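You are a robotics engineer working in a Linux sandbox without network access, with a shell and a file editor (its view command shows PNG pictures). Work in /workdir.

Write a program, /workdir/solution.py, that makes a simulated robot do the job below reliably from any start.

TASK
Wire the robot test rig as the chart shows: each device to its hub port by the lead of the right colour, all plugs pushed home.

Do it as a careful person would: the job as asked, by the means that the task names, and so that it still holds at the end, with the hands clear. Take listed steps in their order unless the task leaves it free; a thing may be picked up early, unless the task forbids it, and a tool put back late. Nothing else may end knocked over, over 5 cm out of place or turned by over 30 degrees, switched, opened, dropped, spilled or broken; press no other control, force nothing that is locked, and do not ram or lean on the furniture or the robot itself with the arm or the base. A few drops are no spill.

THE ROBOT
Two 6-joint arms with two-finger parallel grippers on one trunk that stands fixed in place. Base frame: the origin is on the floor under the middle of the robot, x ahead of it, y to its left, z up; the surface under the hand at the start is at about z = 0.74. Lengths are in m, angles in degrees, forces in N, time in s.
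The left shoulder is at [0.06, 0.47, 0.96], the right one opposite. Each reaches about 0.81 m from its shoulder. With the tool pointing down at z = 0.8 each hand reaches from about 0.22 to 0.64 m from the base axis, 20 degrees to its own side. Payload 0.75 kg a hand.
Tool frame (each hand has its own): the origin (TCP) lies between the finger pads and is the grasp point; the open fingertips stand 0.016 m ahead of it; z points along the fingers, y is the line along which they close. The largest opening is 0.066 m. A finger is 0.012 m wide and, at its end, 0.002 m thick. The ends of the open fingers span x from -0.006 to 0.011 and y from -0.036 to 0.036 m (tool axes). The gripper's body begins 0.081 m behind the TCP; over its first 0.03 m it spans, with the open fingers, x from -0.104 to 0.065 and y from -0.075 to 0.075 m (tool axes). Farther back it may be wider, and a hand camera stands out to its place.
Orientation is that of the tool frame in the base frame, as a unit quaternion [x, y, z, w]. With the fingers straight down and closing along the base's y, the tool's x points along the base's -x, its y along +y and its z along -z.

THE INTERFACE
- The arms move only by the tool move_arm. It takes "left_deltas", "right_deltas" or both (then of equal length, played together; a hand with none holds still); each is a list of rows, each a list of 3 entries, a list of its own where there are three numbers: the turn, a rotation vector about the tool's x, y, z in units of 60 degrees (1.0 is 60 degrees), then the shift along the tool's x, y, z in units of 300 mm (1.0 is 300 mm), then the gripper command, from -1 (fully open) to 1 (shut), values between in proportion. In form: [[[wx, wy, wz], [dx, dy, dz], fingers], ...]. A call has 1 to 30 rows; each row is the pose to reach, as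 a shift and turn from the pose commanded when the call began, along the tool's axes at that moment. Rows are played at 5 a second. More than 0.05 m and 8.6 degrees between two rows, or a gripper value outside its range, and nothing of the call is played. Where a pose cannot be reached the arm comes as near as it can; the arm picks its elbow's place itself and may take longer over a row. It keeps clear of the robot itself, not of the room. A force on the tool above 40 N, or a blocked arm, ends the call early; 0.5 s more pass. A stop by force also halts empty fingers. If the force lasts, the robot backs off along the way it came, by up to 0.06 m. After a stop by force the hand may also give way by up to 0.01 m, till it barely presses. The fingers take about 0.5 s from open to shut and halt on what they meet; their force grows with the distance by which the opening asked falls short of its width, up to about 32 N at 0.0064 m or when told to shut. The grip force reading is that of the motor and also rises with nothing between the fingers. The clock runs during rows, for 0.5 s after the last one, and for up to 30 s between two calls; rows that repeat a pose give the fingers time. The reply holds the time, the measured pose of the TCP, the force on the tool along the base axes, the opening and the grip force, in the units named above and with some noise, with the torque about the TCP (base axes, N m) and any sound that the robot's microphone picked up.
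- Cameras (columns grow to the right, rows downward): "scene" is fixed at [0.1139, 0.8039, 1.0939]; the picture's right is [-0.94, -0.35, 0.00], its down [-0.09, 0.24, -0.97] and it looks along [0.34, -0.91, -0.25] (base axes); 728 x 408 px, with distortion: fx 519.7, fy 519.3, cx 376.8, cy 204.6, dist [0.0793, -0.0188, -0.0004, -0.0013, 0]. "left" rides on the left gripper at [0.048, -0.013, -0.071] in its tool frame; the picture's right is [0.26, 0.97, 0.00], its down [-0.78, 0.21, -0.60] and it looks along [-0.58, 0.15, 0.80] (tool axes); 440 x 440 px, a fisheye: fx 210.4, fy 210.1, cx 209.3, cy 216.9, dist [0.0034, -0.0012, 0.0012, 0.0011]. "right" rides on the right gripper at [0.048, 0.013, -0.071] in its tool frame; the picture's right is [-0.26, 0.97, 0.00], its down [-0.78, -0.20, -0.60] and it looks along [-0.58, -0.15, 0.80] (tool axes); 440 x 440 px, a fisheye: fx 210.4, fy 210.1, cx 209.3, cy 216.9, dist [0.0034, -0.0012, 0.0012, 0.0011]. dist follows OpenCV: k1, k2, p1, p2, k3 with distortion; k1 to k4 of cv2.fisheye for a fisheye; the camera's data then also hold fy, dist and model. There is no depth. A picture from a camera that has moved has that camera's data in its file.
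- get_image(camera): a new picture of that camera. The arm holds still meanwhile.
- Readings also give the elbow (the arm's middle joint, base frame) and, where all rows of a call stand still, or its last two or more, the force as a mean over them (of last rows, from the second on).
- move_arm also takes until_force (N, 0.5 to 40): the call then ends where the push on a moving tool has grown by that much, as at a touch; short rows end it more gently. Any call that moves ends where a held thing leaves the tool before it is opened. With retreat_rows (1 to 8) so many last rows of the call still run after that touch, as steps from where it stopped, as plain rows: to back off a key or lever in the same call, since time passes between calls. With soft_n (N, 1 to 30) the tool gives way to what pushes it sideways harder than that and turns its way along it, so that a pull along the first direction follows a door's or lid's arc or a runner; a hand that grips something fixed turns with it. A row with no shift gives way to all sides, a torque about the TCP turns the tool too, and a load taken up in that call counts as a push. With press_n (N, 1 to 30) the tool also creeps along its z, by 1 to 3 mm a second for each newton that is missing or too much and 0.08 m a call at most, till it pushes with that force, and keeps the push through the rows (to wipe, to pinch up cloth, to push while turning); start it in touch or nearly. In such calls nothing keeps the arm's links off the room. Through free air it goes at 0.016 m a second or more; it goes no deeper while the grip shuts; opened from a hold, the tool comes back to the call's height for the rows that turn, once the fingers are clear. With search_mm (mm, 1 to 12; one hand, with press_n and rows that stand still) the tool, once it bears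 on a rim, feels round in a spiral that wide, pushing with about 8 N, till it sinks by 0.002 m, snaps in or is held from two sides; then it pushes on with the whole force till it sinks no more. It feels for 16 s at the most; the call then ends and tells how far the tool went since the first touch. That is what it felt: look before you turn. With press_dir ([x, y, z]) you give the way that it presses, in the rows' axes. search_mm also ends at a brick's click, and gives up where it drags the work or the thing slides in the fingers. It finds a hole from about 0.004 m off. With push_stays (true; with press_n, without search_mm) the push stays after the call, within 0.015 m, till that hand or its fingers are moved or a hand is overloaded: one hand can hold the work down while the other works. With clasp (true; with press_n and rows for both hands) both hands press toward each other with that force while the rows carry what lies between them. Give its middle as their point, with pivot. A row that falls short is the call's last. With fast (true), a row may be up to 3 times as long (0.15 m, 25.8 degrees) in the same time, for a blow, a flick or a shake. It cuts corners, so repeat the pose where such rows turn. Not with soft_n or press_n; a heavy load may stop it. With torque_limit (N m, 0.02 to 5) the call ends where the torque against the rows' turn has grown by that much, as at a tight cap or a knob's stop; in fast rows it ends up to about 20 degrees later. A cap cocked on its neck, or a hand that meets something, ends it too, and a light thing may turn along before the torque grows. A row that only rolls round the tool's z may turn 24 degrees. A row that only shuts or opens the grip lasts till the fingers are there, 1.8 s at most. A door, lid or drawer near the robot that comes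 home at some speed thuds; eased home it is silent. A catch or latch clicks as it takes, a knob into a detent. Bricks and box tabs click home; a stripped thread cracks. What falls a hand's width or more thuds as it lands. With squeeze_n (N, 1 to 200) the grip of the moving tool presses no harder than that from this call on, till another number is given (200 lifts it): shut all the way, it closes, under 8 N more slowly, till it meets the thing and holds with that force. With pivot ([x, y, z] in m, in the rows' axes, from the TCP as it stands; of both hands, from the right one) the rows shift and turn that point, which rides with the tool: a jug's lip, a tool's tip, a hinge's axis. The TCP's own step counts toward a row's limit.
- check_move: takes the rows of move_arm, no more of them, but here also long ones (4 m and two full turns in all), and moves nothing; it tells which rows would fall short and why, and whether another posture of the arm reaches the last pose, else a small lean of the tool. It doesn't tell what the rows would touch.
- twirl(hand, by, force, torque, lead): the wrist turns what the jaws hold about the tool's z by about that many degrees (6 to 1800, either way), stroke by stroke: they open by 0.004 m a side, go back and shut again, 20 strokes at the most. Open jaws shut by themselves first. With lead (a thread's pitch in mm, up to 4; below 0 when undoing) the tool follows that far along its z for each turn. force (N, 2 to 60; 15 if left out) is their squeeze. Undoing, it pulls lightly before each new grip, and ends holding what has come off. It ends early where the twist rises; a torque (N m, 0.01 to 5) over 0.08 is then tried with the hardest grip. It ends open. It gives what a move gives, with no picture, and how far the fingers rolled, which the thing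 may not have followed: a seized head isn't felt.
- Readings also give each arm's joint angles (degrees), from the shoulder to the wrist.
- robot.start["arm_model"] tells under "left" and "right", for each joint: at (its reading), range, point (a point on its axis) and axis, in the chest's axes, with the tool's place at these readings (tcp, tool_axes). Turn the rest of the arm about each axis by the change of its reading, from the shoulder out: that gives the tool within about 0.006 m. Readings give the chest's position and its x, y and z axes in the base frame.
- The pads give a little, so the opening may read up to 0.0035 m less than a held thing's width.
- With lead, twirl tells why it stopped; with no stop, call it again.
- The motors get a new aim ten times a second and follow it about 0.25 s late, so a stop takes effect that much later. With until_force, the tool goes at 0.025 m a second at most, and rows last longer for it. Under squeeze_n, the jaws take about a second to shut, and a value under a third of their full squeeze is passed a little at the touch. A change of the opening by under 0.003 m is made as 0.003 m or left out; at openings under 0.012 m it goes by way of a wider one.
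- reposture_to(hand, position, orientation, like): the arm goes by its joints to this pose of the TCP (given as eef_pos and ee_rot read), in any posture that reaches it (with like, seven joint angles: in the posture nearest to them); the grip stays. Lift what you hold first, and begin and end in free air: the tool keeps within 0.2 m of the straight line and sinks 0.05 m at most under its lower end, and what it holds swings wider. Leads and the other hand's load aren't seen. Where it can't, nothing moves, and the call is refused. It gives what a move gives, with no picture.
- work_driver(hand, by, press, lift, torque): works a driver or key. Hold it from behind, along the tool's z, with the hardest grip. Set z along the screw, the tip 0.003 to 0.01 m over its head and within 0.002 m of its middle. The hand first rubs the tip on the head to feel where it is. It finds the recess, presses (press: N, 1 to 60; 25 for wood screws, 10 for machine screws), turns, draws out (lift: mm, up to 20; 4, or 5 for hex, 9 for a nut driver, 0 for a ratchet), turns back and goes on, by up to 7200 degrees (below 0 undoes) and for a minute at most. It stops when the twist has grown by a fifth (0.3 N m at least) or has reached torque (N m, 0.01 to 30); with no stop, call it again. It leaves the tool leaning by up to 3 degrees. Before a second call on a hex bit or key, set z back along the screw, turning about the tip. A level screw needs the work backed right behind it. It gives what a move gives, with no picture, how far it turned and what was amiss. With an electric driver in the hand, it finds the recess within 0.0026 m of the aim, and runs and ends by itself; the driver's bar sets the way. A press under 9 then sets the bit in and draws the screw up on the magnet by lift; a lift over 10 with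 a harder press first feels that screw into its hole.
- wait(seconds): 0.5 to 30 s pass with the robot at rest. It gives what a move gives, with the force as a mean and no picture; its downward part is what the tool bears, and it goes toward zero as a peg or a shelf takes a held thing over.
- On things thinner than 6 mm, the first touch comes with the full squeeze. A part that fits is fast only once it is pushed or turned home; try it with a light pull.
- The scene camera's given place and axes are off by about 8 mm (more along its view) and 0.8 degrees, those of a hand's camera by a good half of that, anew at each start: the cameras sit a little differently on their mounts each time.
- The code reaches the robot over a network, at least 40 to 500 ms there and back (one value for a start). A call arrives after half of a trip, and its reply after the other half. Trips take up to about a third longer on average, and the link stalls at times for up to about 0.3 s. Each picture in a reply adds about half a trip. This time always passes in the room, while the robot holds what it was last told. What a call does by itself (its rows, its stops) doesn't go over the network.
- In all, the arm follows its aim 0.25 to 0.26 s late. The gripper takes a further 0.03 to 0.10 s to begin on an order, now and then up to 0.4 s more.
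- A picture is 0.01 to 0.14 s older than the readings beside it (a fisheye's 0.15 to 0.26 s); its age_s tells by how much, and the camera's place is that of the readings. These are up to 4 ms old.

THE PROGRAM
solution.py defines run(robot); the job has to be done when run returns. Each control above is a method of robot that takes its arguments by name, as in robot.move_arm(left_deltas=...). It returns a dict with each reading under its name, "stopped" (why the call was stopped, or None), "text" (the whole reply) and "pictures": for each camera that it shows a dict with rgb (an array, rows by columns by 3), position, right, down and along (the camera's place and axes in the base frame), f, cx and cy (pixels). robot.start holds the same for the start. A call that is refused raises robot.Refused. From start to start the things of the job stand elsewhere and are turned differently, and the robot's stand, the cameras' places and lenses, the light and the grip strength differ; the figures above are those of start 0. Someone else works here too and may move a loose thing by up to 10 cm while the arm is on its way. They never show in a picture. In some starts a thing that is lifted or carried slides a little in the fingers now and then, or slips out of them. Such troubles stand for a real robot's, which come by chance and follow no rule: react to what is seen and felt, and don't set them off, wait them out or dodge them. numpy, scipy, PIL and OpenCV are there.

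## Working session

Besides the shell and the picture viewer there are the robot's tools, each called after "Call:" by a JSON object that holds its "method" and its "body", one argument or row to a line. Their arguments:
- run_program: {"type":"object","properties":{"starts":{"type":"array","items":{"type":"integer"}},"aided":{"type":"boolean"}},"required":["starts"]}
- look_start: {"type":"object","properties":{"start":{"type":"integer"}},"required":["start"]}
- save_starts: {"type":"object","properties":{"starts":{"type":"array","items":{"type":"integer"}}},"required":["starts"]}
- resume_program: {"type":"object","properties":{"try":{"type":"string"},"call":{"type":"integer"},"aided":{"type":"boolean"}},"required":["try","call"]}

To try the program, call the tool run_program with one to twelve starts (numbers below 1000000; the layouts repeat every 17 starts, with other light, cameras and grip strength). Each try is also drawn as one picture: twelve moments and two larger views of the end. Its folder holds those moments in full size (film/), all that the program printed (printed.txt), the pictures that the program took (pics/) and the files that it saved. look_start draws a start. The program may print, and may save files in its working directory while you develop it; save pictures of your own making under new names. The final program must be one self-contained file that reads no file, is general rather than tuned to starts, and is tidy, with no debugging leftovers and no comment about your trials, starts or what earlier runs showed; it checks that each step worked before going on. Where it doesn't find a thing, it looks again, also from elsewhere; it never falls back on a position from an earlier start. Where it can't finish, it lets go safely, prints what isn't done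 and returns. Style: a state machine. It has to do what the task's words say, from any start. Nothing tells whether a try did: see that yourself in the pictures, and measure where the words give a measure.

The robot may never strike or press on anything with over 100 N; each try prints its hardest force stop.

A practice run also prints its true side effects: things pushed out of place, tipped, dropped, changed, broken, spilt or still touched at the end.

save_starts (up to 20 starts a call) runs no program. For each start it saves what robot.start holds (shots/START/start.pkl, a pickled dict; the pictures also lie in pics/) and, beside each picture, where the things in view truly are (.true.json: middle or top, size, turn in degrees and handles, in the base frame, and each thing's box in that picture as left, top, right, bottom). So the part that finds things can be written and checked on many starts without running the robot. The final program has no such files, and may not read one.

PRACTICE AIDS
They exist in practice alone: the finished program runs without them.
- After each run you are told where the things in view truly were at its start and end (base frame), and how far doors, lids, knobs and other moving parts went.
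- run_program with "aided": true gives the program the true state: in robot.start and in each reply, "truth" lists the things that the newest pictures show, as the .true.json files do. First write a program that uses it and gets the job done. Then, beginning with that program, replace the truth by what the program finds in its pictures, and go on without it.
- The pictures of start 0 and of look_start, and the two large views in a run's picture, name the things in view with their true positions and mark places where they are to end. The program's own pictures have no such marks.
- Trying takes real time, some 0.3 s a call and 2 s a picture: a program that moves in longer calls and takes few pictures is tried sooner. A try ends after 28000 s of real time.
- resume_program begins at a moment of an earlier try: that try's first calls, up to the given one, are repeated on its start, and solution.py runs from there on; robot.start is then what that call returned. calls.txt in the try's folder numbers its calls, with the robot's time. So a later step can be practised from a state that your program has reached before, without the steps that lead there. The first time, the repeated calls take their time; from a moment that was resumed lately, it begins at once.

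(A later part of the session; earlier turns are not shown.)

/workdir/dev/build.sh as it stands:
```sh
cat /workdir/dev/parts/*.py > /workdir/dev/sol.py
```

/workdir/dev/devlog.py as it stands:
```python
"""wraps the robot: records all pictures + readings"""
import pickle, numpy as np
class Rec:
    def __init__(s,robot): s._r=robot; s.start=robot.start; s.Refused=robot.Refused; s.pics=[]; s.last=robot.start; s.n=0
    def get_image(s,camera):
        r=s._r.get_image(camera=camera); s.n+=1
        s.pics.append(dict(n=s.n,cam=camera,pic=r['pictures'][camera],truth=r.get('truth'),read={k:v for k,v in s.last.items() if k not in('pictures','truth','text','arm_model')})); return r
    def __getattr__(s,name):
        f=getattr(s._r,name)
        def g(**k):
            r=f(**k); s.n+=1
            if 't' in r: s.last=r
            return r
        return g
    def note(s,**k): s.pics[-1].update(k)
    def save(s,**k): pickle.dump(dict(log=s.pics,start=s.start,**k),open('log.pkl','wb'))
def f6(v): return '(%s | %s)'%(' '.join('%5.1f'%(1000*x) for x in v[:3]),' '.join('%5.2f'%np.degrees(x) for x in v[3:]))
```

View /workdir/v/a.png

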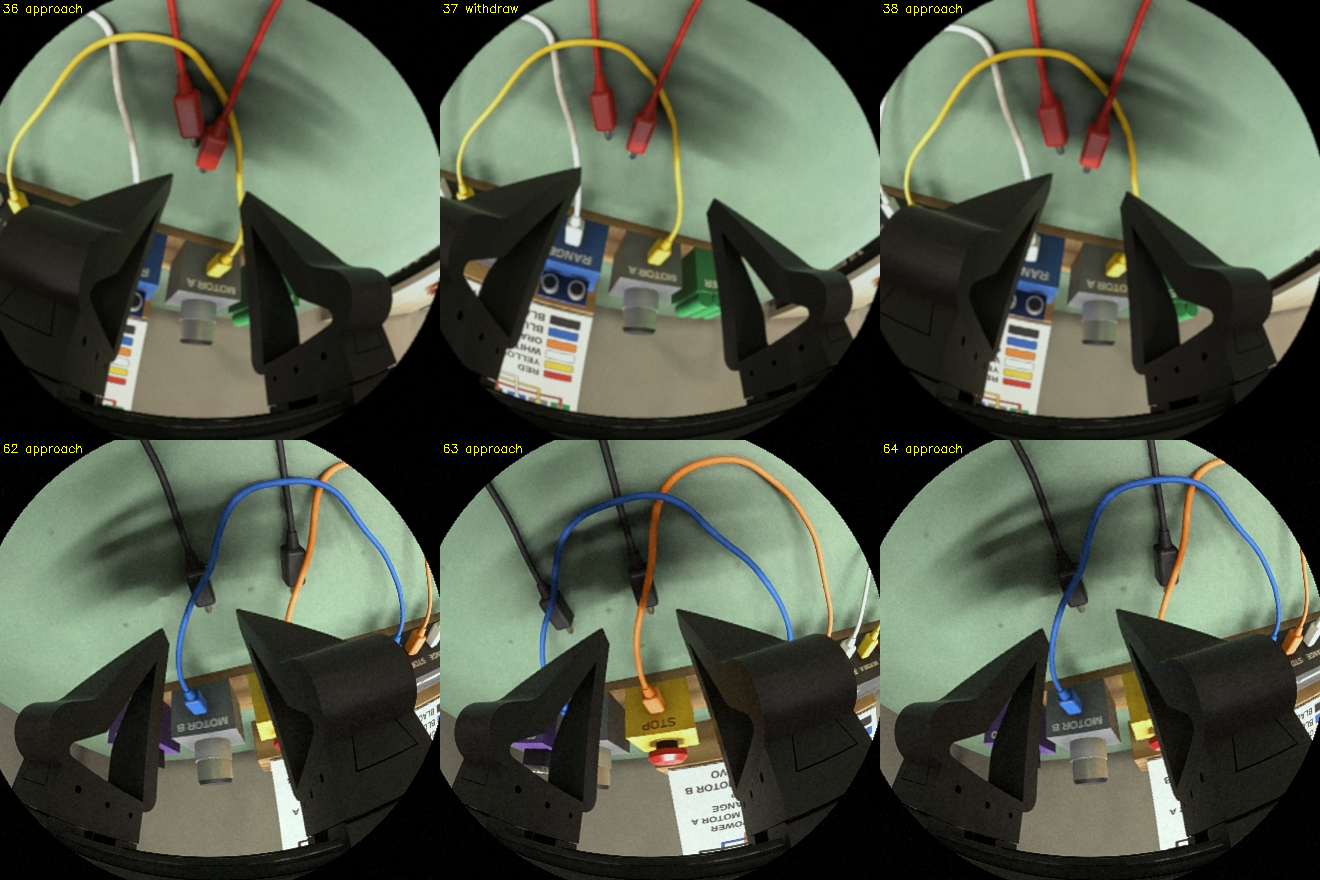

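```bash
cd /workdir/dev
sed -i 's/^ORDER = .*/ORDER = ["black", "white", "yellow", "red", "orange", "blue"]/' parts/d_job.py; sh build.sh; cat > ../solution.py <<'E'
import sys; sys.path.insert(0,'/workdir/dev')
from devjob import *
VERBOSE[:]=[]
E
```

```text
(no output)
```

Call:
{"method": "run_program", "body": {
  "starts": [1,2,3,4,5,6],
  "aided": true
}}

```text
start 1: the program ran to its end; ended at 486 s after 338 calls; force stops 0; side effects: none; picture: runs/016_start1/film.png
truly, at the start (base frame, m): red lead middle [0.342, 0.104, 0.743]; red plug middle [0.418, 0.183, 0.747], turned -59.0 degrees; red plug middle [0.447, 0.128, 0.747], turned -62.0 degrees; yellow lead middle [0.338, 0.206, 0.743]; yellow plug middle [0.41, 0.288, 0.747], turned -58.0 degrees; yellow plug middle [0.443, 0.236, 0.747], turned -58.0 degrees; white lead middle [0.336, 0.009, 0.744]; white plug middle [0.448, 0.021, 0.747], turned -96.0 degrees; white plug middle [0.434, -0.039, 0.747], turned -100.0 degrees; orange lead middle [0.404, -0.047, 0.743]; orange plug middle [0.514, -0.056, 0.747], turned -111.0 degrees; orange plug middle [0.492, -0.114, 0.747], turned -111.0 degrees; blue lead middle [0.303, -0.411, 0.743]; blue plug middle [0.4, -0.361, 0.747], turned -79.0 degrees; blue plug middle [0.411, -0.422, 0.747], turned -79.0 degrees; black lead middle [0.35, -0.278, 0.743]
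truly, at the end (base frame, m): red lead middle [0.442, 0.168, 0.76]; red plug middle [0.525, 0.285, 0.778], turned -90.0 degrees; red plug middle [0.525, 0.05, 0.778], turned -90.0 degrees; yellow lead middle [0.432, 0.107, 0.759]; yellow plug middle [0.524, 0.205, 0.778], turned -89.0 degrees; yellow plug middle [0.524, 0.011, 0.778], turned -93.0 degrees; white lead middle [0.458, 0.038, 0.774]; white plug middle [0.527, 0.125, 0.778], turned -89.0 degrees; white plug middle [0.527, -0.03, 0.777], turned -90.0 degrees; orange lead middle [0.427, -0.147, 0.759]; orange plug middle [0.527, -0.07, 0.778], turned -90.0 degrees; orange plug middle [0.527, -0.225, 0.778], turned -90.0 degrees; blue lead middle [0.432, -0.207, 0.762]; blue plug middle [0.525, -0.11, 0.778], turned -89.0 degrees; blue plug middle [0.523, -0.305, 0.778], turned -90.0 degrees; black lead middle [0.442, -0.267, 0.759]
 ( -0.8   0.0   0.1 |  0.00  0.22  0.00) -> (  1.7   0.1   0.3 |  0.12  0.42 -0.50) 12.8
grasp [c223-230 p51] 
    hold True (  1.7   0.1   0.3 |  0.12  0.42 -0.50) -> (  1.7   0.2   0.4 |  0.12  0.40 -0.61) 12.8
carry [c230-232 p52] 
enter [c232-236 p52] [ 2.9  0.1 -0.7]
    ! 238 None snap [-22.6   7.9   1.3]
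push [c236-238 p52] 
release [c238-243 p53] 
choose [c243-243 p53] orange -> 3 at [ 496.1 -104.8] -19
approach [c243-246 p54] right pitch 15 roll 0 cost 6 at [ 497.4 -105.7] -20
    hold True ( -1.3   0.0   0.4 |  0.00 -0.03  0.00) -> ( -0.8  -0.1   0.5 | -0.09 -0.01  0.03) 12.8
grasp [c246-253 p55] 
    hold True ( -0.8  -0.1   0.5 | -0.09 -0.01  0.03) -> ( -0.7  -0.1   0.6 | -0.11  0.04  0.28) 12.8
carry [c253-255 p56] 
enter [c255-259 p56] [ 3.4  0.6 -1.1]
    ! 262 None snap [-20.1  -1.   -1. ]
push [c259-262 p56] 
release [c262-267 p57] 
choose [c267-267 p57] orange -> 9 at [516.5 -47.2] -21
approach [c267-271 p59] right pitch 20 roll 5 cost 12 at [517.1 -53.8] 29
    hold True (  0.8   0.0   0.1 |  0.00 -0.28  0.00) -> ( -0.1   0.2   0.5 | -0.04 -0.17  0.53) 12.9
grasp [c271-278 p60] 
    hold True ( -0.1   0.2   0.5 | -0.04 -0.17  0.53) -> (  1.0  -0.3   0.0 | -0.05  0.33  0.60) 12.9
carry [c278-280 p61] 
enter [c280-284 p61] [ 2.7 -0.3 -0.8]
    ! 287 None snap [-20.7  -2.8  -0.6]
push [c284-287 p61] 
release [c287-292 p62] 
choose [c292-292 p62] blue -> 10 at [ 409.3 -353.1] 15
approach [c292-294 p63] right pitch 15 roll 0 cost 5 at [ 410.1 -353.5] 12
    hold True ( -3.0   0.0  -0.1 |  0.00  0.04  0.00) -> ( -1.8  -0.2   0.0 | -0.10  0.32  0.32) 12.8
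grasp [c294-301 p64] 
    hold True ( -1.8  -0.2   0.0 | -0.10  0.32  0.32) -> ( -1.9  -0.2   0.2 |  0.04  0.04 -0.14) 12.8
carry [c301-303 p65] 
enter [c303-308 p65] [ 2.4  0.1 -0.6]
    ! 310 None snap [-13.5  -1.5  -1.4]
push [c308-310 p65] 
release [c310-315 p66] 
choose [c315-315 p66] blue -> 4 at [ 421.8 -345.7] -75
approach [c315-317 p67] right pitch 15 roll 0 cost 1 at [ 422.3 -347.6] -77
    hold True (  0.1   0.0   1.0 |  0.00 -0.17  0.00) -> (  1.3  -0.5   0.9 | -0.07 -0.05  0.29) 12.9
grasp [c317-324 p68] 
    hold True (  1.3  -0.5   0.9 | -0.07 -0.05  0.29) -> (  1.4  -0.4   1.2 |  0.03  0.06  0.04) 12.9
carry [c324-326 p69] 
enter [c326-330 p69] [ 3.2 -0.2 -0.7]
    ! 332 None snap [-13.5   0.1  -2.5]
push [c330-332 p69] 
release [c332-337 p70] 
choose [c337-337 p70] blue -> 4 at [ 422.3 -347.6] -77
finish [c337-338 p70] 
filled [0, 1, 2, 3, 4, 5, 6, 7, 8, 9, 10, 11] real 290 s

start 2: the program ran to its end; ended at 503 s after 353 calls; force stops 0; side effects: none; picture: runs/016_start2/film.png
truly, at the start (base frame, m): red lead middle [0.307, 0.207, 0.743]; red plug middle [0.41, 0.241, 0.747], turned -88.0 degrees; red plug middle [0.413, 0.179, 0.747], turned -88.0 degrees; yellow lead middle [0.286, 0.354, 0.743]; yellow plug middle [0.393, 0.34, 0.747], turned -114.0 degrees; yellow plug middle [0.368, 0.283, 0.747], turned -114.0 degrees; white lead middle [0.352, 0.056, 0.743]; white plug middle [0.436, 0.128, 0.747], turned -66.0 degrees; white plug middle [0.461, 0.071, 0.747], turned -66.0 degrees; orange lead middle [0.258, -0.032, 0.743]; orange plug middle [0.369, -0.034, 0.747], turned -108.0 degrees; orange plug middle [0.35, -0.094, 0.747], turned -108.0 degrees; blue lead middle [0.288, -0.308, 0.743]; blue plug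 middle [0.396, -0.31, 0.748], turned -109.0 degrees; blue plug middle [0.378, -0.37, 0.747], turned -107.0 degrees; black lead middle [0.315, -0.269, 0.744]
truly, at the end (base frame, m): red lead middle [0.392, 0.219, 0.76]; red plug middle [0.475, 0.335, 0.778], turned -90.0 degrees; red plug middle [0.475, 0.1, 0.778], turned -90.0 degrees; yellow lead middle [0.379, 0.179, 0.756]; yellow plug middle [0.452, 0.273, 0.747], turned -94.0 degrees; yellow plug middle [0.474, 0.061, 0.778], turned -93.0 degrees; white lead middle [0.379, 0.096, 0.758]; white plug middle [0.477, 0.174, 0.778], turned -89.0 degrees; white plug middle [0.477, 0.02, 0.778], turned -90.0 degrees; orange lead middle [0.378, -0.097, 0.759]; orange plug middle [0.477, -0.02, 0.778], turned -90.0 degrees; orange plug middle [0.477, -0.175, 0.778], turned -90.0 degrees; blue lead middle [0.382, -0.158, 0.762]; blue plug middle [0.475, -0.06, 0.778], turned -90.0 degrees; black lead middle [0.415, -0.219, 0.765]; black plug middle [0.475, -0.335, 0.778], turned -90.0 degrees
53] 
    hold True ( -1.3  -0.1  -1.0 | -0.10 -0.16 -0.39) -> ( -1.5  -0.1  -1.0 | -0.07  0.07 -0.02) 13.0
carry [c240-242 p54] 
enter [c242-246 p54] [ 2.7  0.6 -0.6]
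    ! 249 None snap [-20.1  -3.7   1.1]
push [c246-249 p54] 
release [c249-254 p55] 
choose [c254-254 p55] orange -> 9 at [376.5 -34.9] 48
approach [c254-256 p56] right pitch 15 roll 5 cost 8 at [375.8 -35.5] 49
    hold True (  1.1   0.0   1.2 |  0.00  0.07  0.00) -> (  0.3  -0.3   1.1 | -0.07  0.26  0.15) 13.0
grasp [c256-263 p57] 
    hold True (  0.3  -0.3   1.1 | -0.07  0.26  0.15) -> (  0.4  -0.3   1.3 | -0.10  0.38  0.44) 13.0
carry [c263-265 p58] 
enter [c265-271 p58] [ 2.4 -0.3 -1.1]
    ! 274 None snap [-19.4  -2.4  -0.6]
push [c271-274 p58] 
release [c274-279 p59] 
choose [c279-279 p59] blue -> 10 at [ 445.  -289.4] -55
approach [c279-281 p60] right pitch 35 roll 0 cost 19 at [ 446.1 -291.5] -54
    hold True (  0.8   0.0  -0.3 |  0.00 -0.14  0.00) -> ( -0.6  -0.5  -0.7 | -0.05  0.26  0.07) 13.0
grasp [c281-288 p61] 
    hold True ( -0.6  -0.5  -0.7 | -0.05  0.26  0.07) -> ( -0.8  -0.3  -0.4 | -0.05  0.14  0.21) 13.0
carry [c288-290 p62] 
enter [c290-294 p62] [ 3.6 -0.5  1.8]
push [c294-301 p62] 
set_down [c301-302 p62] 
withdraw [c302-306 p63] 
choose [c306-306 p63] blue -> 4 at [ 380.3 -367.7] -52
approach [c306-308 p64] right pitch 15 roll 0 cost 1 at [ 380.3 -367.7] -52
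choose [c308-308 p64] blue -> 4 at [ 372.8 -290. ] -56
approach [c308-310 p65] right pitch 15 roll 0 cost 1 at [ 371.7 -288.5] -57
    hold True ( -0.6   0.0  -0.1 |  0.00  0.25  0.00) -> ( -0.5  -0.4  -0.3 |  0.04  0.23 -0.39) 13.0
grasp [c310-317 p66] 
    hold True ( -0.5  -0.4  -0.3 |  0.04  0.23 -0.39) -> ( -0.3  -0.1  -0.1 | -0.14  0.17  0.11) 13.0
carry [c317-319 p67] 
enter [c319-323 p67] [3.1 0.3 0. ]
    ! 325 None snap [-21.3  -3.8   0.8]
push [c323-325 p67] 
release [c325-330 p68] 
choose [c330-330 p68] blue -> 10 at [411.3 -67. ] 35
approach [c330-332 p69] right pitch 15 roll 0 cost 1 at [410.6 -67.4] 37
    hold True ( -0.1   0.0  -0.4 |  0.00  0.20  0.00) -> ( -0.4  -0.1  -0.7 | -0.12  0.57  0.56) 13.0
grasp [c332-339 p70] 
    hold True ( -0.4  -0.1  -0.7 | -0.12  0.57  0.56) -> ( -0.6  -0.2  -0.6 | -0.08  0.46  0.29) 13.0
carry [c339-341 p71] 
enter [c341-345 p71] [ 2.3  0.1 -0.5]
    ! 347 None snap [-12.8  -0.7  -1.4]
push [c345-347 p71] 
release [c347-352 p72] 
choose [c352-352 p72] blue -> 10 at [410.6 -67.4] 37
finish [c352-353 p72] 
filled [0, 1, 2, 3, 4, 5, 6, 7, 8, 9, 10, 11] real 309 s

start 3: the program ran to its end; ended at 482 s after 330 calls; force stops 1, the hardest at 41 N; side effects: none; picture: runs/016_start3/film.png
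truly, at the start (base frame, m): red lead middle [0.284, 0.254, 0.743]; red plug middle [0.393, 0.266, 0.747], turned -100.0 degrees; red plug middle [0.381, 0.205, 0.747], turned -100.0 degrees; yellow lead middle [0.339, 0.416, 0.743]; yellow plug middle [0.447, 0.408, 0.747], turned -111.0 degrees; yellow plug middle [0.425, 0.35, 0.747], turned -111.0 degrees; white lead middle [0.399, 0.026, 0.743]; white plug middle [0.47, 0.108, 0.747], turned -54.0 degrees; white plug middle [0.506, 0.058, 0.747], turned -54.0 degrees; orange lead middle [0.35, -0.073, 0.744]; orange plug middle [0.433, 0.0, 0.747], turned -62.0 degrees; orange plug middle [0.458, -0.052, 0.747], turned -64.0 degrees; blue lead middle [0.408, -0.332, 0.743]; blue plug middle [0.495, -0.267, 0.747], turned -69.0 degrees; blue plug middle [0.517, -0.325, 0.747], turned -69.0 degrees; black lead middle [0.356, -0.113, 0.744]
truly, at the end (base frame, m): red lead middle [0.442, 0.268, 0.76]; red plug middle [0.525, 0.385, 0.778], turned -90.0 degrees; red plug middle [0.525, 0.15, 0.778], turned -91.0 degrees; yellow lead middle [0.433, 0.208, 0.76]; yellow plug middle [0.525, 0.305, 0.778], turned -90.0 degrees; yellow plug middle [0.524, 0.11, 0.778], turned -91.0 degrees; white lead middle [0.46, 0.134, 0.769]; white plug middle [0.527, 0.225, 0.778], turned -90.0 degrees; white plug middle [0.527, 0.07, 0.778], turned -90.0 degrees; orange lead middle [0.432, -0.073, 0.762]; orange plug middle [0.527, 0.029, 0.778], turned -88.0 degrees; orange plug middle [0.515, -0.141, 0.753], turned -125.0 degrees; blue lead middle [0.431, -0.109, 0.767]; blue plug middle [0.525, -0.011, 0.778], turned -88.0 degrees; blue plug middle [0.524, -0.205, 0.777], turned -90.0 degrees; black lead middle [0.448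, -0.168, 0.759]
-> 3 at [458.1 -49.3] 64
approach [c235-238 p55] right pitch 15 roll 0 cost 6 at [456.1 -50.4] 64
      off [ -5.4  -3.3 -13. ] [ 44.  46.  70.   8.  49. -21.]
    hold True ( -1.5   0.0  -2.0 |  0.00  0.40  0.00) -> (  4.0   0.3  -2.3 | -0.03  0.52  0.30) 12.8
grasp [c238-245 p56] 
    hold True (  4.0   0.3  -2.3 | -0.03  0.52  0.30) -> (  3.9   0.3  -2.0 | -0.09  0.64  0.48) 12.8
carry [c245-247 p57] 
enter [c247-251 p57] [2.8 0.2 0.6]
    ! 254 None snap [-24.4  -4.4   0.5]
push [c251-254 p57] 
release [c254-259 p58] 
choose [c259-259 p58] orange -> 9 at [414.4 -19.3] 61
approach [c259-261 p59] right pitch 20 roll 30 cost 43 at [413.4 -20. ] 62
    hold True ( -0.6   0.0   1.1 |  0.00 -0.07  0.00) -> ( -0.4   0.0   0.7 | -0.06 -0.12  0.18) 12.8
grasp [c261-268 p60] 
    hold True ( -0.4   0.0   0.7 | -0.06 -0.12  0.18) -> ( -0.7  -0.1   0.9 | -0.04 -0.02  0.21) 13.1
carry [c268-270 p61] 
enter [c270-274 p61] [ 2.7  0.3 -0.6]
    ! 277 None snap [-29.4  -9.7   4.7]
push [c274-277 p61] 
      off [ 42.7 -11.5  -1.7] [47. 67. 16.  4. 80. 52.]
release [c277-282 p62] 
choose [c282-282 p62] blue -> 10 at [ 487.2 -266.1] 21
    ! 283 stopped in row 13 (right hand): the force on the tool passed its limit pop [-4.  -1.6  1.3]
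      off [  2.7  93.2 -19.4] [31. 35. 99. 21. 22. -1.]
approach [c282-284 p63] right pitch 20 roll 20 cost 25 at [ 491.3 -260.5] 21
      off [-15.    8.1  -1.1] [ 29.  30. 109. -14.  19.  21.]
      off [ 7.5 -5.8 -4.3] [ 26.  28. 106.  -5.  25.  11.]
    hold True (  0.3   0.0   0.3 |  0.00 -0.06  0.00) -> ( -3.1   0.1  -0.1 | -0.11  0.09  0.56) 13.1
grasp [c284-291 p64] 
    hold True ( -3.1   0.1  -0.1 | -0.11  0.09  0.56) -> ( -2.7  -0.2  -0.2 | -0.08  0.03  0.12) 13.1
carry [c291-293 p65] 
enter [c293-297 p65] [ 2.4 -0.6 -0.4]
    ! 300 None snap [-24.8  -6.8   0.6]
push [c297-300 p65] 
release [c300-305 p66] 
choose [c305-305 p66] blue -> 4 at [ 485.3 -211.5] -34
approach [c305-307 p67] right pitch 15 roll 0 cost 1 at [ 486.1 -212.2] -37
    hold True ( -0.2   0.0   0.2 |  0.00  0.17  0.00) -> ( -0.5   0.0  -0.2 | -0.09  0.47  0.57) 13.1
grasp [c307-314 p68] 
    hold True ( -0.5   0.0  -0.2 | -0.09  0.47  0.57) -> (  0.2  -0.0  -0.5 | -0.07  0.49  0.53) 12.8
carry [c314-316 p69] 
enter [c316-322 p69] [3.7 0.1 0.1]
    ! 324 None snap [-13.1  -0.3  -1.7]
push [c322-324 p69] 
release [c324-329 p70] 
choose [c329-329 p70] blue -> 4 at [ 486.1 -212.2] -37
finish [c329-330 p70] 
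filled [0, 1, 2, 3, 4, 5, 6, 7, 8, 9, 10, 11] real 311 s

start 4: the program ran to its end; ended at 748 s after 484 calls; force stops 2, the hardest at 48 N; side effects: none; picture: runs/016_start4/film.png
truly, at the start (base frame, m): red lead middle [0.38, 0.124, 0.743]; red plug middle [0.469, 0.187, 0.747], turned -71.0 degrees; red plug middle [0.489, 0.129, 0.747], turned -71.0 degrees; yellow lead middle [0.273, 0.25, 0.743]; yellow plug middle [0.363, 0.31, 0.747], turned -73.0 degrees; yellow plug middle [0.382, 0.25, 0.747], turned -73.0 degrees; white lead middle [0.357, 0.045, 0.743]; white plug middle [0.463, 0.076, 0.747], turned -90.0 degrees; white plug middle [0.463, 0.014, 0.747], turned -90.0 degrees; orange lead middle [0.291, -0.122, 0.743]; orange plug middle [0.389, -0.07, 0.747], turned -78.0 degrees; orange plug middle [0.401, -0.13, 0.747], turned -77.0 degrees; blue lead middle [0.386, -0.338, 0.743]; blue plug middle [0.493, -0.361, 0.747], turned -119.0 degrees; blue plug middle [0.462, -0.415, 0.747], turned -119.0 degrees; black lead middle [0.389, -0.183, 0.743]
truly, at the end (base frame, m): red lead middle [0.407, 0.118, 0.752]; red plug middle [0.456, 0.254, 0.747], turned -36.0 degrees; red plug middle [0.524, 0.05, 0.778], turned -91.0 degrees; yellow lead middle [0.389, 0.126, 0.748]; yellow plug middle [0.451, 0.156, 0.751], turned -86.0 degrees; yellow plug middle [0.478, 0.025, 0.747], turned -80.0 degrees; white lead middle [0.387, 0.058, 0.754]; white plug middle [0.294, 0.157, 0.752], turned 49.0 degrees; white plug middle [0.527, -0.03, 0.778], turned -91.0 degrees; orange lead middle [0.427, -0.147, 0.759]; orange plug middle [0.527, -0.07, 0.778], turned -90.0 degrees; orange plug middle [0.527, -0.225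, 0.778], turned -90.0 degrees; blue lead middle [0.439, -0.218, 0.761]; blue plug middle [0.524, -0.305, 0.778], turned -90.0 degrees; black lead middle [0.446, -0.258, 0.765]; black plug middle [0.522, -0.384, 0.778], turned -93.0 degrees
0
grasp [c365-372 p76] 
    hold True ( -3.5   0.0  -6.3 | -0.10 -0.09 -0.38) -> ( -3.3   0.1  -6.2 | -0.07 -0.11 -0.28) 13.0
carry [c372-374 p77] 
enter [c374-378 p77] [ 3.1  0.8 -0.1]
    ! 384 None snap [-32.    5.7  -0.5]
push [c378-384 p77] 
release [c384-389 p78] 
choose [c389-389 p78] orange -> 3 at [ 403.8 -129. ] 14
    ! 390 None thud [ 4.3 -1.6 -0.3]
approach [c389-392 p79] right pitch 15 roll 0 cost 6 at [ 403.7 -128.8] 13
    hold True ( -0.5   0.0  -0.5 |  0.00  0.15  0.00) -> ( -1.1  -0.2  -0.4 | -0.11  0.57  0.84) 12.9
grasp [c392-399 p80] 
    hold True ( -1.1  -0.2  -0.4 | -0.11  0.57  0.84) -> ( -0.8  -0.5   0.0 | -0.01  0.50  0.30) 12.9
carry [c399-401 p81] 
enter [c401-405 p81] [ 3.1 -0.5 -0.9]
    ! 408 None snap [-16.5  -0.9  -4.2]
push [c405-408 p81] 
release [c408-413 p82] 
choose [c413-413 p82] orange -> 9 at [389.9 -68.2] 11
approach [c413-417 p84] right pitch 20 roll 5 cost 9 at [397.9 -70.1] 61
    hold True ( -0.0   0.0   0.0 |  0.00 -0.11  0.00) -> ( -0.6  -0.2   0.1 | -0.12  0.30  0.77) 12.9
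grasp [c417-424 p85] 
    hold True ( -0.6  -0.2   0.1 | -0.12  0.30  0.77) -> ( -0.5  -0.5   0.1 | -0.09 -0.25 -0.26) 12.9
carry [c424-426 p86] 
enter [c426-430 p86] [ 4.2 -1.2 -0.5]
    ! 432 None snap [-14.6  -0.4  -0.6]
push [c430-432 p86] 
release [c432-437 p87] 
choose [c437-437 p87] blue -> 10 at [ 498.1 -358.7] -28
approach [c437-439 p88] right pitch 15 roll 0 cost 1 at [ 498.3 -358.3] -29
    hold True ( -0.6   0.0   0.7 |  0.00  0.10  0.00) -> (  1.1  -0.2   0.6 | -0.10  0.11  0.16) 12.8
grasp [c439-446 p89] 
    hold True (  1.1  -0.2   0.6 | -0.10  0.11  0.16) -> (  0.8  -0.1   0.9 | -0.05  0.00  0.02) 12.8
carry [c446-448 p90] 
enter [c448-452 p90] [ 2.8  0.3 -0.2]
    ! 454 None snap [-14.9  -1.5  -2.6]
push [c452-454 p90] 
release [c454-459 p91] 
choose [c459-459 p91] blue -> 4 at [ 468.4 -412.8] -28
approach [c459-463 p93] right pitch 15 roll 0 cost 1 at [ 481.9 -406. ] -79
    hold True ( -0.0   0.0   0.1 |  0.00  0.01  0.00) -> ( -1.4  -0.5  -0.1 |  0.00  0.03 -0.34) 12.9
grasp [c463-470 p94] 
    hold True ( -1.4  -0.5  -0.1 |  0.00  0.03 -0.34) -> ( -1.3  -0.3   0.1 | -0.06  0.31  0.30) 12.8
carry [c470-472 p95] 
enter [c472-476 p95] [ 2.4 -0.6 -0. ]
    ! 478 None snap [-14.3  -0.7  -4.3]
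push [c476-478 p95] 
release [c478-483 p96] 
choose [c483-483 p96] blue -> 4 at [ 481.9 -406. ] -79
Not done: the red lead is not plugged in at both ends.
finish [c483-484 p96] 
filled [1, 2, 3, 4, 5, 6, 7, 8, 9, 10, 11] real 504 s

start 5: the program ran to its end; ended at 555 s after 329 calls; force stops 0; side effects: none; picture: runs/016_start5/film.png
truly, at the start (base frame, m): red lead middle [0.281, 0.225, 0.743]; red plug middle [0.374, 0.281, 0.747], turned -75.0 degrees; red plug middle [0.39, 0.221, 0.747], turned -75.0 degrees; yellow lead middle [0.396, 0.286, 0.743]; yellow plug middle [0.471, 0.365, 0.747], turned -60.0 degrees; yellow plug middle [0.502, 0.311, 0.747], turned -60.0 degrees; white lead middle [0.393, 0.147, 0.743]; white plug middle [0.502, 0.131, 0.747], turned -115.0 degrees; white plug middle [0.476, 0.075, 0.747], turned -115.0 degrees; orange lead middle [0.302, -0.05, 0.743]; orange plug middle [0.38, 0.029, 0.747], turned -61.0 degrees; orange plug middle [0.41, -0.026, 0.747], turned -61.0 degrees; blue lead middle [0.251, -0.165, 0.742]; blue plug middle [0.359, -0.158, 0.747], turned -103.0 degrees; blue plug middle [0.345, -0.219, 0.747], turned -103.0 degrees; black lead middle [0.381, -0.225, 0.746]
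truly, at the end (base frame, m): red lead middle [0.442, 0.268, 0.76]; red plug middle [0.525, 0.385, 0.778], turned -90.0 degrees; red plug middle [0.524, 0.15, 0.778], turned -91.0 degrees; yellow lead middle [0.433, 0.207, 0.76]; yellow plug middle [0.525, 0.305, 0.778], turned -90.0 degrees; yellow plug middle [0.525, 0.11, 0.778], turned -91.0 degrees; white lead middle [0.461, 0.133, 0.772]; white plug middle [0.527, 0.225, 0.778], turned -89.0 degrees; white plug middle [0.526, 0.07, 0.778], turned -90.0 degrees; orange lead middle [0.427, -0.048, 0.759]; orange plug middle [0.527, 0.03, 0.778], turned -90.0 degrees; orange plug middle [0.527, -0.125, 0.778], turned -91.0 degrees; blue lead middle [0.432, -0.108, 0.764]; blue plug middle [0.525, -0.01, 0.778], turned -89.0 degrees; blue plug middle [0.525, -0.205, 0.778], turned -90.0 degrees; black lead middle [0.466, -0.166, 0.765]
ue ( -1.2   0.0   0.5 |  0.00 -0.01  0.00) -> (  1.9   0.5   0.5 |  0.02 -0.34  0.62) 12.8
grasp [c209-216 p50] 
    hold True (  1.9   0.5   0.5 |  0.02 -0.34  0.62) -> (  1.6   0.2   0.1 |  0.01  0.34 -0.26) 12.8
carry [c216-218 p51] 
enter [c218-223 p51] [ 2.7  0.4 -0.8]
    ! 225 None snap [-15.7   3.2  -1.3]
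push [c223-225 p51] 
release [c225-230 p52] 
choose [c230-230 p52] orange -> 3 at [401.8 -27.3] 23
approach [c230-233 p53] right pitch 15 roll 0 cost 6 at [401.9 -26.9] 28
    hold True (  0.2   0.0   0.3 |  0.00 -0.15  0.00) -> (  0.2  -0.4   0.4 |  0.12  0.01 -0.73) 13.0
grasp [c233-240 p54] 
    hold True (  0.2  -0.4   0.4 |  0.12  0.01 -0.73) -> ( -0.0  -0.1   0.8 | -0.05 -0.19  0.26) 13.0
carry [c240-242 p55] 
enter [c242-246 p55] [ 3.4  0.5 -1.2]
    ! 248 None snap [-17.3  -3.8   0.3]
push [c246-248 p55] 
release [c248-253 p56] 
choose [c253-253 p56] orange -> 9 at [371.5  27.6] 28
approach [c253-258 p58] left pitch 15 roll -10 cost 29 at [379.6  32.2] 66
    hold True ( -0.1   0.0   0.9 |  0.00  0.35  0.00) -> ( -0.4   0.1   0.1 |  0.06  0.52 -0.18) 12.8
grasp [c258-265 p59] 
    hold True ( -0.4   0.1   0.1 |  0.06  0.52 -0.18) -> ( -0.2   0.1   0.7 |  0.10  0.45 -0.30) 12.8
carry [c265-267 p60] 
enter [c267-271 p60] [ 3.1 -0.  -1.5]
    ! 276 None snap [-33.    8.5   1.4]
push [c271-276 p60] 
release [c276-281 p61] 
choose [c281-281 p61] blue -> 10 at [ 353.1 -159.6] -14
approach [c281-284 p62] right pitch 20 roll 20 cost 29 at [ 354.1 -158.3] -13
    hold True (  0.1   0.0   0.9 |  0.00  0.58  0.00) -> (  1.4  -0.2   0.3 | -0.10  0.92  0.39) 12.8
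grasp [c284-291 p63] 
    hold True (  1.4  -0.2   0.3 | -0.10  0.92  0.39) -> (  1.4  -0.1   0.6 | -0.17  0.68  0.44) 12.8
carry [c291-293 p64] 
enter [c293-297 p64] [ 2.9 -0.3 -0.5]
    ! 299 None snap [-14.2   0.1  -1.5]
push [c297-299 p64] 
release [c299-304 p65] 
choose [c304-304 p65] blue -> 4 at [ 339.4 -219.1] -12
approach [c304-308 p67] right pitch 15 roll 0 cost 1 at [ 349.3 -214.7] -85
    hold True (  0.6   0.0   0.6 |  0.00 -0.03  0.00) -> (  0.5  -0.5   0.8 |  0.09 -0.07 -0.33) 13.0
grasp [c308-315 p68] 
    hold True (  0.5  -0.5   0.8 |  0.09 -0.07 -0.33) -> (  0.2  -0.2   1.0 |  0.00 -0.18 -0.06) 13.0
carry [c315-317 p69] 
enter [c317-321 p69] [ 2.4  0.5 -1. ]
    ! 323 None snap [-18.2  -0.9  -0.7]
push [c321-323 p69] 
release [c323-328 p70] 
choose [c328-328 p70] blue -> 4 at [ 349.3 -214.7] -85
finish [c328-329 p70] 
filled [0, 1, 2, 3, 4, 5, 6, 7, 8, 9, 10, 11] real 314 s

start 6: the program ran to its end; ended at 556 s after 347 calls; force stops 1, the hardest at 43 N; side effects: none; picture: runs/016_start6/film.png
truly, at the start (base frame, m): red lead middle [0.389, 0.205, 0.744]; red plug middle [0.501, 0.213, 0.747], turned -99.0 degrees; red plug middle [0.482, 0.154, 0.747], turned -100.0 degrees; yellow lead middle [0.36, 0.265, 0.744]; yellow plug middle [0.433, 0.344, 0.747], turned -57.0 degrees; yellow plug middle [0.466, 0.292, 0.747], turned -62.0 degrees; white lead middle [0.349, 0.105, 0.743]; white plug middle [0.46, 0.102, 0.747], turned -108.0 degrees; white plug middle [0.441, 0.043, 0.747], turned -108.0 degrees; orange lead middle [0.393, -0.056, 0.743]; orange plug middle [0.495, -0.015, 0.747], turned -85.0 degrees; orange plug middle [0.501, -0.077, 0.747], turned -85.0 degrees; blue lead middle [0.405, -0.301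, 0.743]; blue plug middle [0.512, -0.285, 0.747], turned -98.0 degrees; blue plug middle [0.504, -0.346, 0.747], turned -98.0 degrees; black lead middle [0.404, -0.212, 0.743]
truly, at the end (base frame, m): red lead middle [0.456, 0.213, 0.776]; red plug middle [0.525, 0.335, 0.778], turned 90.0 degrees; red plug middle [0.524, 0.1, 0.777], turned 89.0 degrees; yellow lead middle [0.444, 0.181, 0.77]; yellow plug middle [0.521, 0.256, 0.777], turned -93.0 degrees; yellow plug middle [0.525, 0.06, 0.778], turned -91.0 degrees; white lead middle [0.458, 0.166, 0.77]; white plug middle [0.5, 0.263, 0.75], turned -168.0 degrees; white plug middle [0.527, 0.02, 0.778], turned -91.0 degrees; orange lead middle [0.393, -0.056, 0.743]; orange plug middle [0.495, -0.015, 0.747], turned -85.0 degrees; orange plug middle [0.501, -0.077, 0.747], turned -85.0 degrees; blue lead middle [0.405, -0.301, 0.743]; blue plug middle [0.512, -0.285, 0.747], turned -98.0 degrees; blue plug middle [0.504, -0.346, 0.747], turned -98.0 degrees; black lead middle [0.404, -0.212, 0.743]
.7] -6
      off [  7.  -29.   19.8] [ 22.  28. 100. -14.  38.  34.]
approach [c302-304 p77] right pitch 20 roll 5 cost 12 at [ 516.3 -285.3] -9
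      off [ -3.  -28.2  18.6] [ 23.  30. 102. -18.  35.  41.]
      off [ -4.3 -29.5  17.5] [ 23.  32. 102. -18.  34.  41.]
      off [ -5.9 -28.6  16.4] [ 23.  32. 103. -18.  32.  42.]
      off [ -4.7 -28.1  16.5] [ 23.  33. 103. -19.  32.  43.]
grasp [c304-309 p77] 
      off [  0.1 -25.5  13.9] [ 20.  24. 102. -12.  42.  32.]
withdraw [c309-313 p78] 
choose [c313-313 p78] blue -> 10 at [ 516.4 -284.9] -9
      off [ -3.2 -29.6  16.6] [ 23.  27. 102. -16.  38.  39.]
approach [c313-315 p79] right pitch 20 roll 5 cost 12 at [ 516.4 -285.2] -8
      off [ -1.  -28.1  19.8] [ 23.  30. 102. -17.  35.  40.]
      off [ -5.  -29.9  17.9] [ 23.  32. 102. -17.  33.  41.]
      off [ -4.9 -29.5  17.2] [ 23.  32. 103. -18.  32.  41.]
      off [ -5.7 -29.5  17.1] [ 23.  33. 103. -19.  32.  42.]
grasp [c315-320 p79] 
      off [  0.8 -26.4  13.9] [ 19.  24. 102. -11.  42.  30.]
withdraw [c320-324 p80] 
choose [c324-324 p80] blue -> 10 at [ 516.2 -285.1] -8
      off [ -4.9 -30.6  18.9] [ 23.  27. 102. -16.  38.  39.]
approach [c324-326 p81] right pitch 20 roll 5 cost 12 at [ 516.4 -285.6] -8
      off [ -3.5 -29.2  17.9] [ 23.  30. 102. -17.  34.  40.]
      off [ -3.7 -28.9  16.9] [ 23.  32. 102. -17.  33.  41.]
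      off [ -4.5 -29.8  18. ] [ 23.  32. 103. -18.  32.  41.]
      off [ -4.5 -27.5  17.2] [ 23.  33. 102. -19.  32.  43.]
grasp [c326-331 p81] 
      off [  1.  -26.6  13.3] [ 20.  24. 101. -12.  42.  32.]
withdraw [c331-335 p82] 
choose [c335-335 p82] blue -> 10 at [ 516.2 -285.3] -8
      off [ -3.1 -29.5  16.8] [ 23.  27. 102. -16.  38.  38.]
approach [c335-337 p83] right pitch 20 roll 5 cost 12 at [ 516.5 -285.3] -8
      off [ -1.9 -29.   18.9] [ 23.  30. 102. -18.  35.  41.]
      off [ -4.8 -29.6  17.2] [ 23.  32. 103. -18.  33.  41.]
      off [ -5.7 -29.8  17.2] [ 23.  32. 103. -18.  32.  41.]
      off [ -6.5 -29.3  16.7] [ 23.  33. 103. -19.  31.  42.]
grasp [c337-342 p83] 
      off [  1.8 -24.9  13.8] [ 20.  24. 101. -12.  42.  32.]
withdraw [c342-346 p84] 
choose [c346-346 p84] blue -> 10 at [ 516.5 -285.3] -8
      off [  7.6 -35.4  34.4] [  3. -18. 122.   1.  80.  -1.]
Not done: the orange lead is not plugged in at both ends.
Not done: the blue lead is not plugged in at both ends.
Not done: the black lead is not plugged in at both ends.
finish [c346-347 p84] 
filled [0, 1, 2, 6, 7, 8] real 323 s
```

```bash
cd /workdir/runs; for s in 2 4; do echo == $s; grep -v "hold True" 016_start$s/printed.txt | cut -c1-130 | head -$((s*45)); done
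```

```text
== 2
survey [c0-44 p19] [489.4   0.4 739.2]{'red': 2, 'yellow': 2, 'white': 2, 'orange': 2, 'blue': 2, 'black': 1}
choose [c44-44 p19] black -> 5 at [ 399.7 -199.1] 22
approach [c44-46 p20] right pitch 15 roll 0 cost 1 at [ 399.6 -200.2] 22
grasp [c46-53 p21] 
carry [c53-55 p22] 
enter [c55-62 p22] [ 2.9  0.9 -1.3]
    ! 65 None snap [-18.6  -2.   -1.4]
push [c62-65 p22] 
release [c65-70 p23] 
choose [c70-70 p23] black -> 11 at [ 423.9 -258.2] 40
approach [c70-72 p24] right pitch 15 roll 0 cost 1 at [ 423.7 -258.8] 40
grasp [c72-79 p25] 
carry [c79-81 p26] 
enter [c81-85 p26] [ 2.4 -0.4 -0.9]
    ! 88 None snap [-25.4  -7.    2.3]
push [c85-88 p26] 
release [c88-93 p27] 
choose [c93-93 p27] white -> 8 at [460.5  71.5] 24
approach [c93-96 p28] left pitch 20 roll -5 cost 14 at [459.5  71.5] 26
grasp [c96-103 p29] 
carry [c103-105 p30] 
enter [c105-109 p30] [ 3.   0.3 -0.1]
    ! 112 None snap [-23.    6.5   1. ]
push [c109-112 p30] 
release [c112-117 p31] 
choose [c117-117 p31] white -> 2 at [435.2 128.6] 23
approach [c117-119 p32] left pitch 15 roll 0 cost 1 at [434.6 127.9] 24
grasp [c119-126 p33] 
carry [c126-128 p34] 
enter [c128-132 p34] [ 2.6  0.5 -0.4]
    ! 135 None snap [-20.    3.7  -0.4]
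push [c132-135 p34] 
release [c135-140 p35] 
choose [c140-140 p35] yellow -> 7 at [368.9 284.1] -25
approach [c140-142 p36] left pitch 10 roll 0 cost 6 at [369.1 283.8] -24
grasp [c142-149 p37] 
carry [c149-151 p38] 
enter [c151-155 p38] [ 2.9  0.5 -0.5]
    ! 157 None snap [-13.7   1.8  -2.5]
push [c155-157 p38] 
release [c157-162 p39] 
choose [c162-162 p39] yellow -> 1 at [394.3 315.6] 59
approach [c162-164 p40] left pitch 15 roll 0 cost 1 at [394.9 315.3] 62
grasp [c164-171 p41] 
carry [c171-173 p42] 
enter [c173-177 p42] [2.3 0.4 0.1]
    ! 179 None snap [-12.9   2.6  -2.2]
push [c177-179 p42] 
release [c179-184 p43] 
choose [c184-184 p43] red -> 0 at [411.3 242. ] 2
approach [c184-186 p44] left pitch 15 roll 0 cost 1 at [411.5 242.2] 3
grasp [c186-193 p45] 
    ! 194 None pop [-3.6 -1.7  0.3]
carry [c193-195 p46] 
enter [c195-199 p46] [ 3.  -0.1  0.3]
    ! 201 None snap [-15.9   0.9  -1.1]
push [c199-201 p46] 
release [c201-206 p47] 
choose [c206-206 p47] red -> 6 at [417.2 184. ] -35
approach [c206-208 p48] left pitch 15 roll 0 cost 1 at [417.4 183.7] -36
grasp [c208-215 p49] 
carry [c215-217 p50] 
enter [c217-223 p50] [ 3.7  0.4 -0.2]
    ! 225 None snap [-17.9   4.3   1.4]
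push [c223-225 p50] 
release [c225-230 p51] 
choose [c230-230 p51] orange -> 3 at [347.9 -92.3] -15
approach [c230-233 p52] right pitch 15 roll 0 cost 6 at [349.1 -92.4] -17
grasp [c233-240 p53] 
carry [c240-242 p54] 
enter [c242-246 p54] [ 2.7  0.6 -0.6]
    ! 249 None snap [-20.1  -3.7   1.1]
push [c246-249 p54] 
release [c249-254 p55] 
choose [c254-254 p55] orange -> 9 at [376.5 -34.9] 48
approach [c254-256 p56] right pitch 15 roll 5 cost 8 at [375.8 -35.5] 49
grasp [c256-263 p57] 
carry [c263-265 p58] 
enter [c265-271 p58] [ 2.4 -0.3 -1.1]
    ! 274 None snap [-19.4  -2.4  -0.6]
push [c271-274 p58] 
release [c274-279 p59] 
choose [c279-279 p59] blue -> 10 at [ 445.  -289.4] -55
approach [c279-281 p60] right pitch 35 roll 0 cost 19 at [ 446.1 -291.5] -54
grasp [c281-288 p61] 
carry [c288-290 p62] 
enter [c290-294 p62] [ 3.6 -0.5  1.8]
push [c294-301 p62] 
set_down [c301-302 p62] 
withdraw [c302-306 p63] 
== 4
survey [c0-44 p19] [542.8 -47.1 739.8]{'red': 2, 'yellow': 2, 'white': 2, 'orange': 2, 'blue': 2, 'black': 0}
choose [c44-44 p19] 
search [c44-50 p22] 
choose [c50-50 p22] black -> 5 at [ 476.6 -109.5] 26
approach [c50-52 p23] right pitch 15 roll 0 cost 1 at [ 476.7 -110.1] 25
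grasp [c52-59 p24] 
carry [c59-61 p25] 
enter [c61-66 p25] [ 4.9 -0.6 -1.2]
    ! 68 None snap [-17.2  -1.6  -1.6]
push [c66-68 p25] 
release [c68-73 p26] 
choose [c73-73 p26] black -> 11 at [ 501.7 -166.5] 25
approach [c73-77 p28] right pitch 15 roll 0 cost 1 at [ 487.5 -195.7] 53
grasp [c77-84 p29] 
carry [c84-86 p30] 
enter [c86-93 p30] [ 2.3  0.  -0.7]
push [c93-100 p30] 
set_down [c100-101 p30] 
withdraw [c101-105 p31] 
choose [c105-105 p31] black -> 11 at [ 474.7 -158.2] 53
approach [c105-107 p32] right pitch 15 roll 0 cost 1 at [ 474.1 -158.1] 53
grasp [c107-114 p33] 
carry [c114-116 p34] 
enter [c116-121 p34] [ 3.1 -0.4 -0.7]
    ! 123 None snap [-23.6  -4.8   2.6]
push [c121-123 p34] 
release [c123-128 p35] 
choose [c128-128 p35] white -> 2 at [456.5  71.1] -1
approach [c128-133 p37] left pitch 15 roll 0 cost 1 at [463.9  78.2] 1
grasp [c133-140 p38] 
carry [c140-142 p39] 
enter [c142-146 p39] [3.7 0.2 0.1]
    ! 148 None snap [-14.3   1.5  -1.5]
push [c146-148 p39] 
release [c148-153 p40] 
choose [c153-153 p40] white -> 8 at [467.3  18.1] -20
approach [c153-155 p41] left pitch 25 roll -30 cost 46 at [466.8  18.2] -21
grasp [c155-162 p42] 
carry [c162-164 p43] 
enter [c164-168 p43] [3.3 0.1 0.6]
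push [c168-175 p43] 
set_down [c175-176 p43] 
withdraw [c176-180 p44] 
choose [c180-180 p44] white -> 8 at [466.7 -34.3] -43
approach [c180-182 p45] left pitch 25 roll -25 cost 47 at [466.2 -34.5] -42
grasp [c182-189 p46] 
carry [c189-191 p47] 
enter [c191-205 p48] [ 3.1  0.4 -0.2]
    ! 208 None snap [-20.8   3.2  -0.7]
push [c205-208 p48] 
      off [ 40.4  13.8 -26.4] [49. 69. 15. -3. 80. 48.]
release [c208-213 p49] 
choose [c213-213 p49] yellow -> 7 at [383.8 251.8] 15
    ! 214 stopped in row 15 (left hand): the force on the tool passed its limit  None [-2.3  0.3  4.4]
      off [ 30.  -25.4 -42.6] [ 40.  28. 118. -35.  17.  85.]
approach [c213-215 p50] left pitch 20 roll -20 cost 27 at [381.8 252.7] 16
      off [-12.2 -11.    5.4] [ 47.  23. 119. -35.  34.  85.]
grasp [c215-222 p51] 
carry [c222-224 p52] 
enter [c224-229 p52] [ 2.3  0.7 -0.7]
    ! 232 None snap [-22.8   4.5   0.1]
push [c229-232 p52] 
release [c232-237 p53] 
choose [c237-237 p53] yellow -> 1 at [363.1 312.5] 13
approach [c237-239 p54] left pitch 15 roll 0 cost 1 at [363.1 312.5] 13
choose [c239-239 p54] yellow -> 1 at [372.7 254.9] 87
approach [c239-241 p55] left pitch 15 roll 0 cost 1 at [372.6 255.3] 86
grasp [c241-248 p56] 
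carry [c248-250 p57] 
enter [c250-254 p57] [ 3.4  0.  -0.6]
    ! 256 None snap [-12.4  -0.2  -3. ]
push [c254-256 p57] 
release [c256-261 p58] 
choose [c261-261 p58] red -> 0 at [470.4 190.3] 16
approach [c261-263 p59] left pitch 15 roll 0 cost 1 at [470.5 190.4] 20
grasp [c263-270 p60] 
      off [ -3.6 -12.4   5. ] [ 28.  30. 102. -11.  34.  31.]
carry [c270-272 p61] 
      off [-1.9 -9.8  6. ] [ 27.  33.  96. -12.  37.  31.]
    ! 307 None pop [-5.4 -2.9  0.1]
enter [c272-315 p66] [-15.3   1.6  -1.9]
    ! 316 None pop [ 0.8 -1.3  1. ]
set_down [c315-316 p66] 
withdraw [c316-320 p67] 
choose [c320-320 p67] red -> 6 at [491.4 139.4] -22
approach [c320-322 p68] left pitch 20 roll -10 cost 14 at [492.3 138.9] -23
      off [ -3.5   5.2 -14.9] [ 41.  38.  87. -11.  38.  20.]
grasp [c322-329 p69] 
    ! 330 stopped in row 5 (left hand): the force on the tool passed its limit a None [ 2.3 -3.8  0.6]
      off [-11.5  64.2   2.9] [ 44.  42.  80. -15.  43.  45.]
carry [c329-331 p70] 
      off [12.1 26.4  7.2] [ 44.  48.  68. -15.  45.  52.]
      off [ 5.4 22.9  1.4] [ 44.  49.  69. -13.  43.  49.]
      off [ 2.9 21.5 -0.7] [ 44.  49.  69. -13.  43.  50.]
      off [ 3.  20.5 -1.5] [ 44.  50.  67. -12.  44.  48.]
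      off [ 2.9 21.1 -3.2] [ 44.  50.  68. -12.  43.  49.]
      off [ 1.3 21.4 -0.7] [ 44.  50.  67. -12.  44.  49.]
enter [c331-337 p70] [ 4.5 21.7  3.1]
      off [ 3.5 12.3 -7.9] [ 42.  49.  70. -11.  41.  47.]
      off [ 0.3 13.7 -6.4] [ 42.  49.  71. -11.  40.  47.]
      off [ 0.3 13.5 -1.4] [ 42.  48.  71. -10.  40.  46.]
      off [ 0.5 13.6 -0.9] [ 42.  48.  71. -10.  40.  46.]
      off [ 0.6 13.8 -1.9] [ 42.  48.  70. -10.  41.  46.]
      off [ 0.6 14.1 -3.1] [ 42.  48.  71. -10.  40.  46.]
push [c337-344 p70] 
    ! 345 None pop [-0.6 -0.5  7.4]
      off [-8.7 -9.4  8.6] [ 51.  46.  78. -22.  44.  60.]
set_down [c344-345 p70] 
      off [-2.9  3.8 -9.7] [ 51.  41.  77. -20.  51.  57.]
withdraw [c345-349 p71] 
choose [c349-349 p71] red -> 6 at [453.6  83.3] -34
approach [c349-351 p72] left pitch 20 roll -10 cost 14 at [453.7  82.9] -30
      off [-4.2  2.6 -9.4] [ 48.  38.  86. -11.  37.  20.]
    hold False ( -0.5   0.0  -1.9 |  0.00  0.54  0.00) -> ( -0.5   0.0  -1.9 |  0.00  0.54  0.00) 13.1
grasp [c351-358 p73] 
set_down [c358-359 p73] 
withdraw [c359-363 p74] 
choose [c363-363 p74] red -> 6 at [460.9  82.6] -30
approach [c363-365 p75] left pitch 20 roll -10 cost 14 at [461.7  81.9] -31
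      off [ 3.9 -4.3 10. ] [ 47.  43.  83. -11.  33.  19.]
      off [-1.2 -5.  11. ] [ 47.  44.  83. -10.  34.  19.]
      off [ -3.2   8.4 -11.1] [ 47.  39.  83. -10.  41.  18.]
grasp [c365-372 p76] 
carry [c372-374 p77] 
enter [c374-378 p77] [ 3.1  0.8 -0.1]
    ! 384 None snap [-32.    5.7  -0.5]
push [c378-384 p77] 
release [c384-389 p78] 
choose [c389-389 p78] orange -> 3 at [ 403.8 -129. ] 14
    ! 390 None thud [ 4.3 -1.6 -0.3]
approach [c389-392 p79] right pitch 15 roll 0 cost 6 at [ 403.7 -128.8] 13
grasp [c392-399 p80] 
carry [c399-401 p81] 
enter [c401-405 p81] [ 3.1 -0.5 -0.9]
    ! 408 None snap [-16.5  -0.9  -4.2]
push [c405-408 p81] 
release [c408-413 p82] 
choose [c413-413 p82] orange -> 9 at [389.9 -68.2] 11
approach [c413-417 p84] right pitch 20 roll 5 cost 9 at [397.9 -70.1] 61
grasp [c417-424 p85] 
carry [c424-426 p86] 
enter [c426-430 p86] [ 4.2 -1.2 -0.5]
    ! 432 None snap [-14.6  -0.4  -0.6]
push [c430-432 p86] 
release [c432-437 p87] 
choose [c437-437 p87] blue -> 10 at [ 498.1 -358.7] -28
approach [c437-439 p88] right pitch 15 roll 0 cost 1 at [ 498.3 -358.3] -29
grasp [c439-446 p89] 
carry [c446-448 p90] 
enter [c448-452 p90] [ 2.8  0.3 -0.2]
    ! 454 None snap [-14.9  -1.5  -2.6]
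push [c452-454 p90] 
release [c454-459 p91] 
choose [c459-459 p91] blue -> 4 at [ 468.4 -412.8] -28
approach [c459-463 p93] right pitch 15 roll 0 cost 1 at [ 481.9 -406. ] -79
grasp [c463-470 p94] 
carry [c470-472 p95] 
enter [c472-476 p95] [ 2.4 -0.6 -0. ]
    ! 478 None snap [-14.3  -0.7  -4.3]
push [c476-478 p95] 
release [c478-483 p96] 
choose [c483-483 p96] blue -> 4 at [ 481.9 -406. ] -79
Not done: the red lead is not plugged in at both ends.
finish [c483-484 p96] 
filled [1, 2, 3, 4, 5, 6, 7, 8, 9, 10, 11] real 504 s
```

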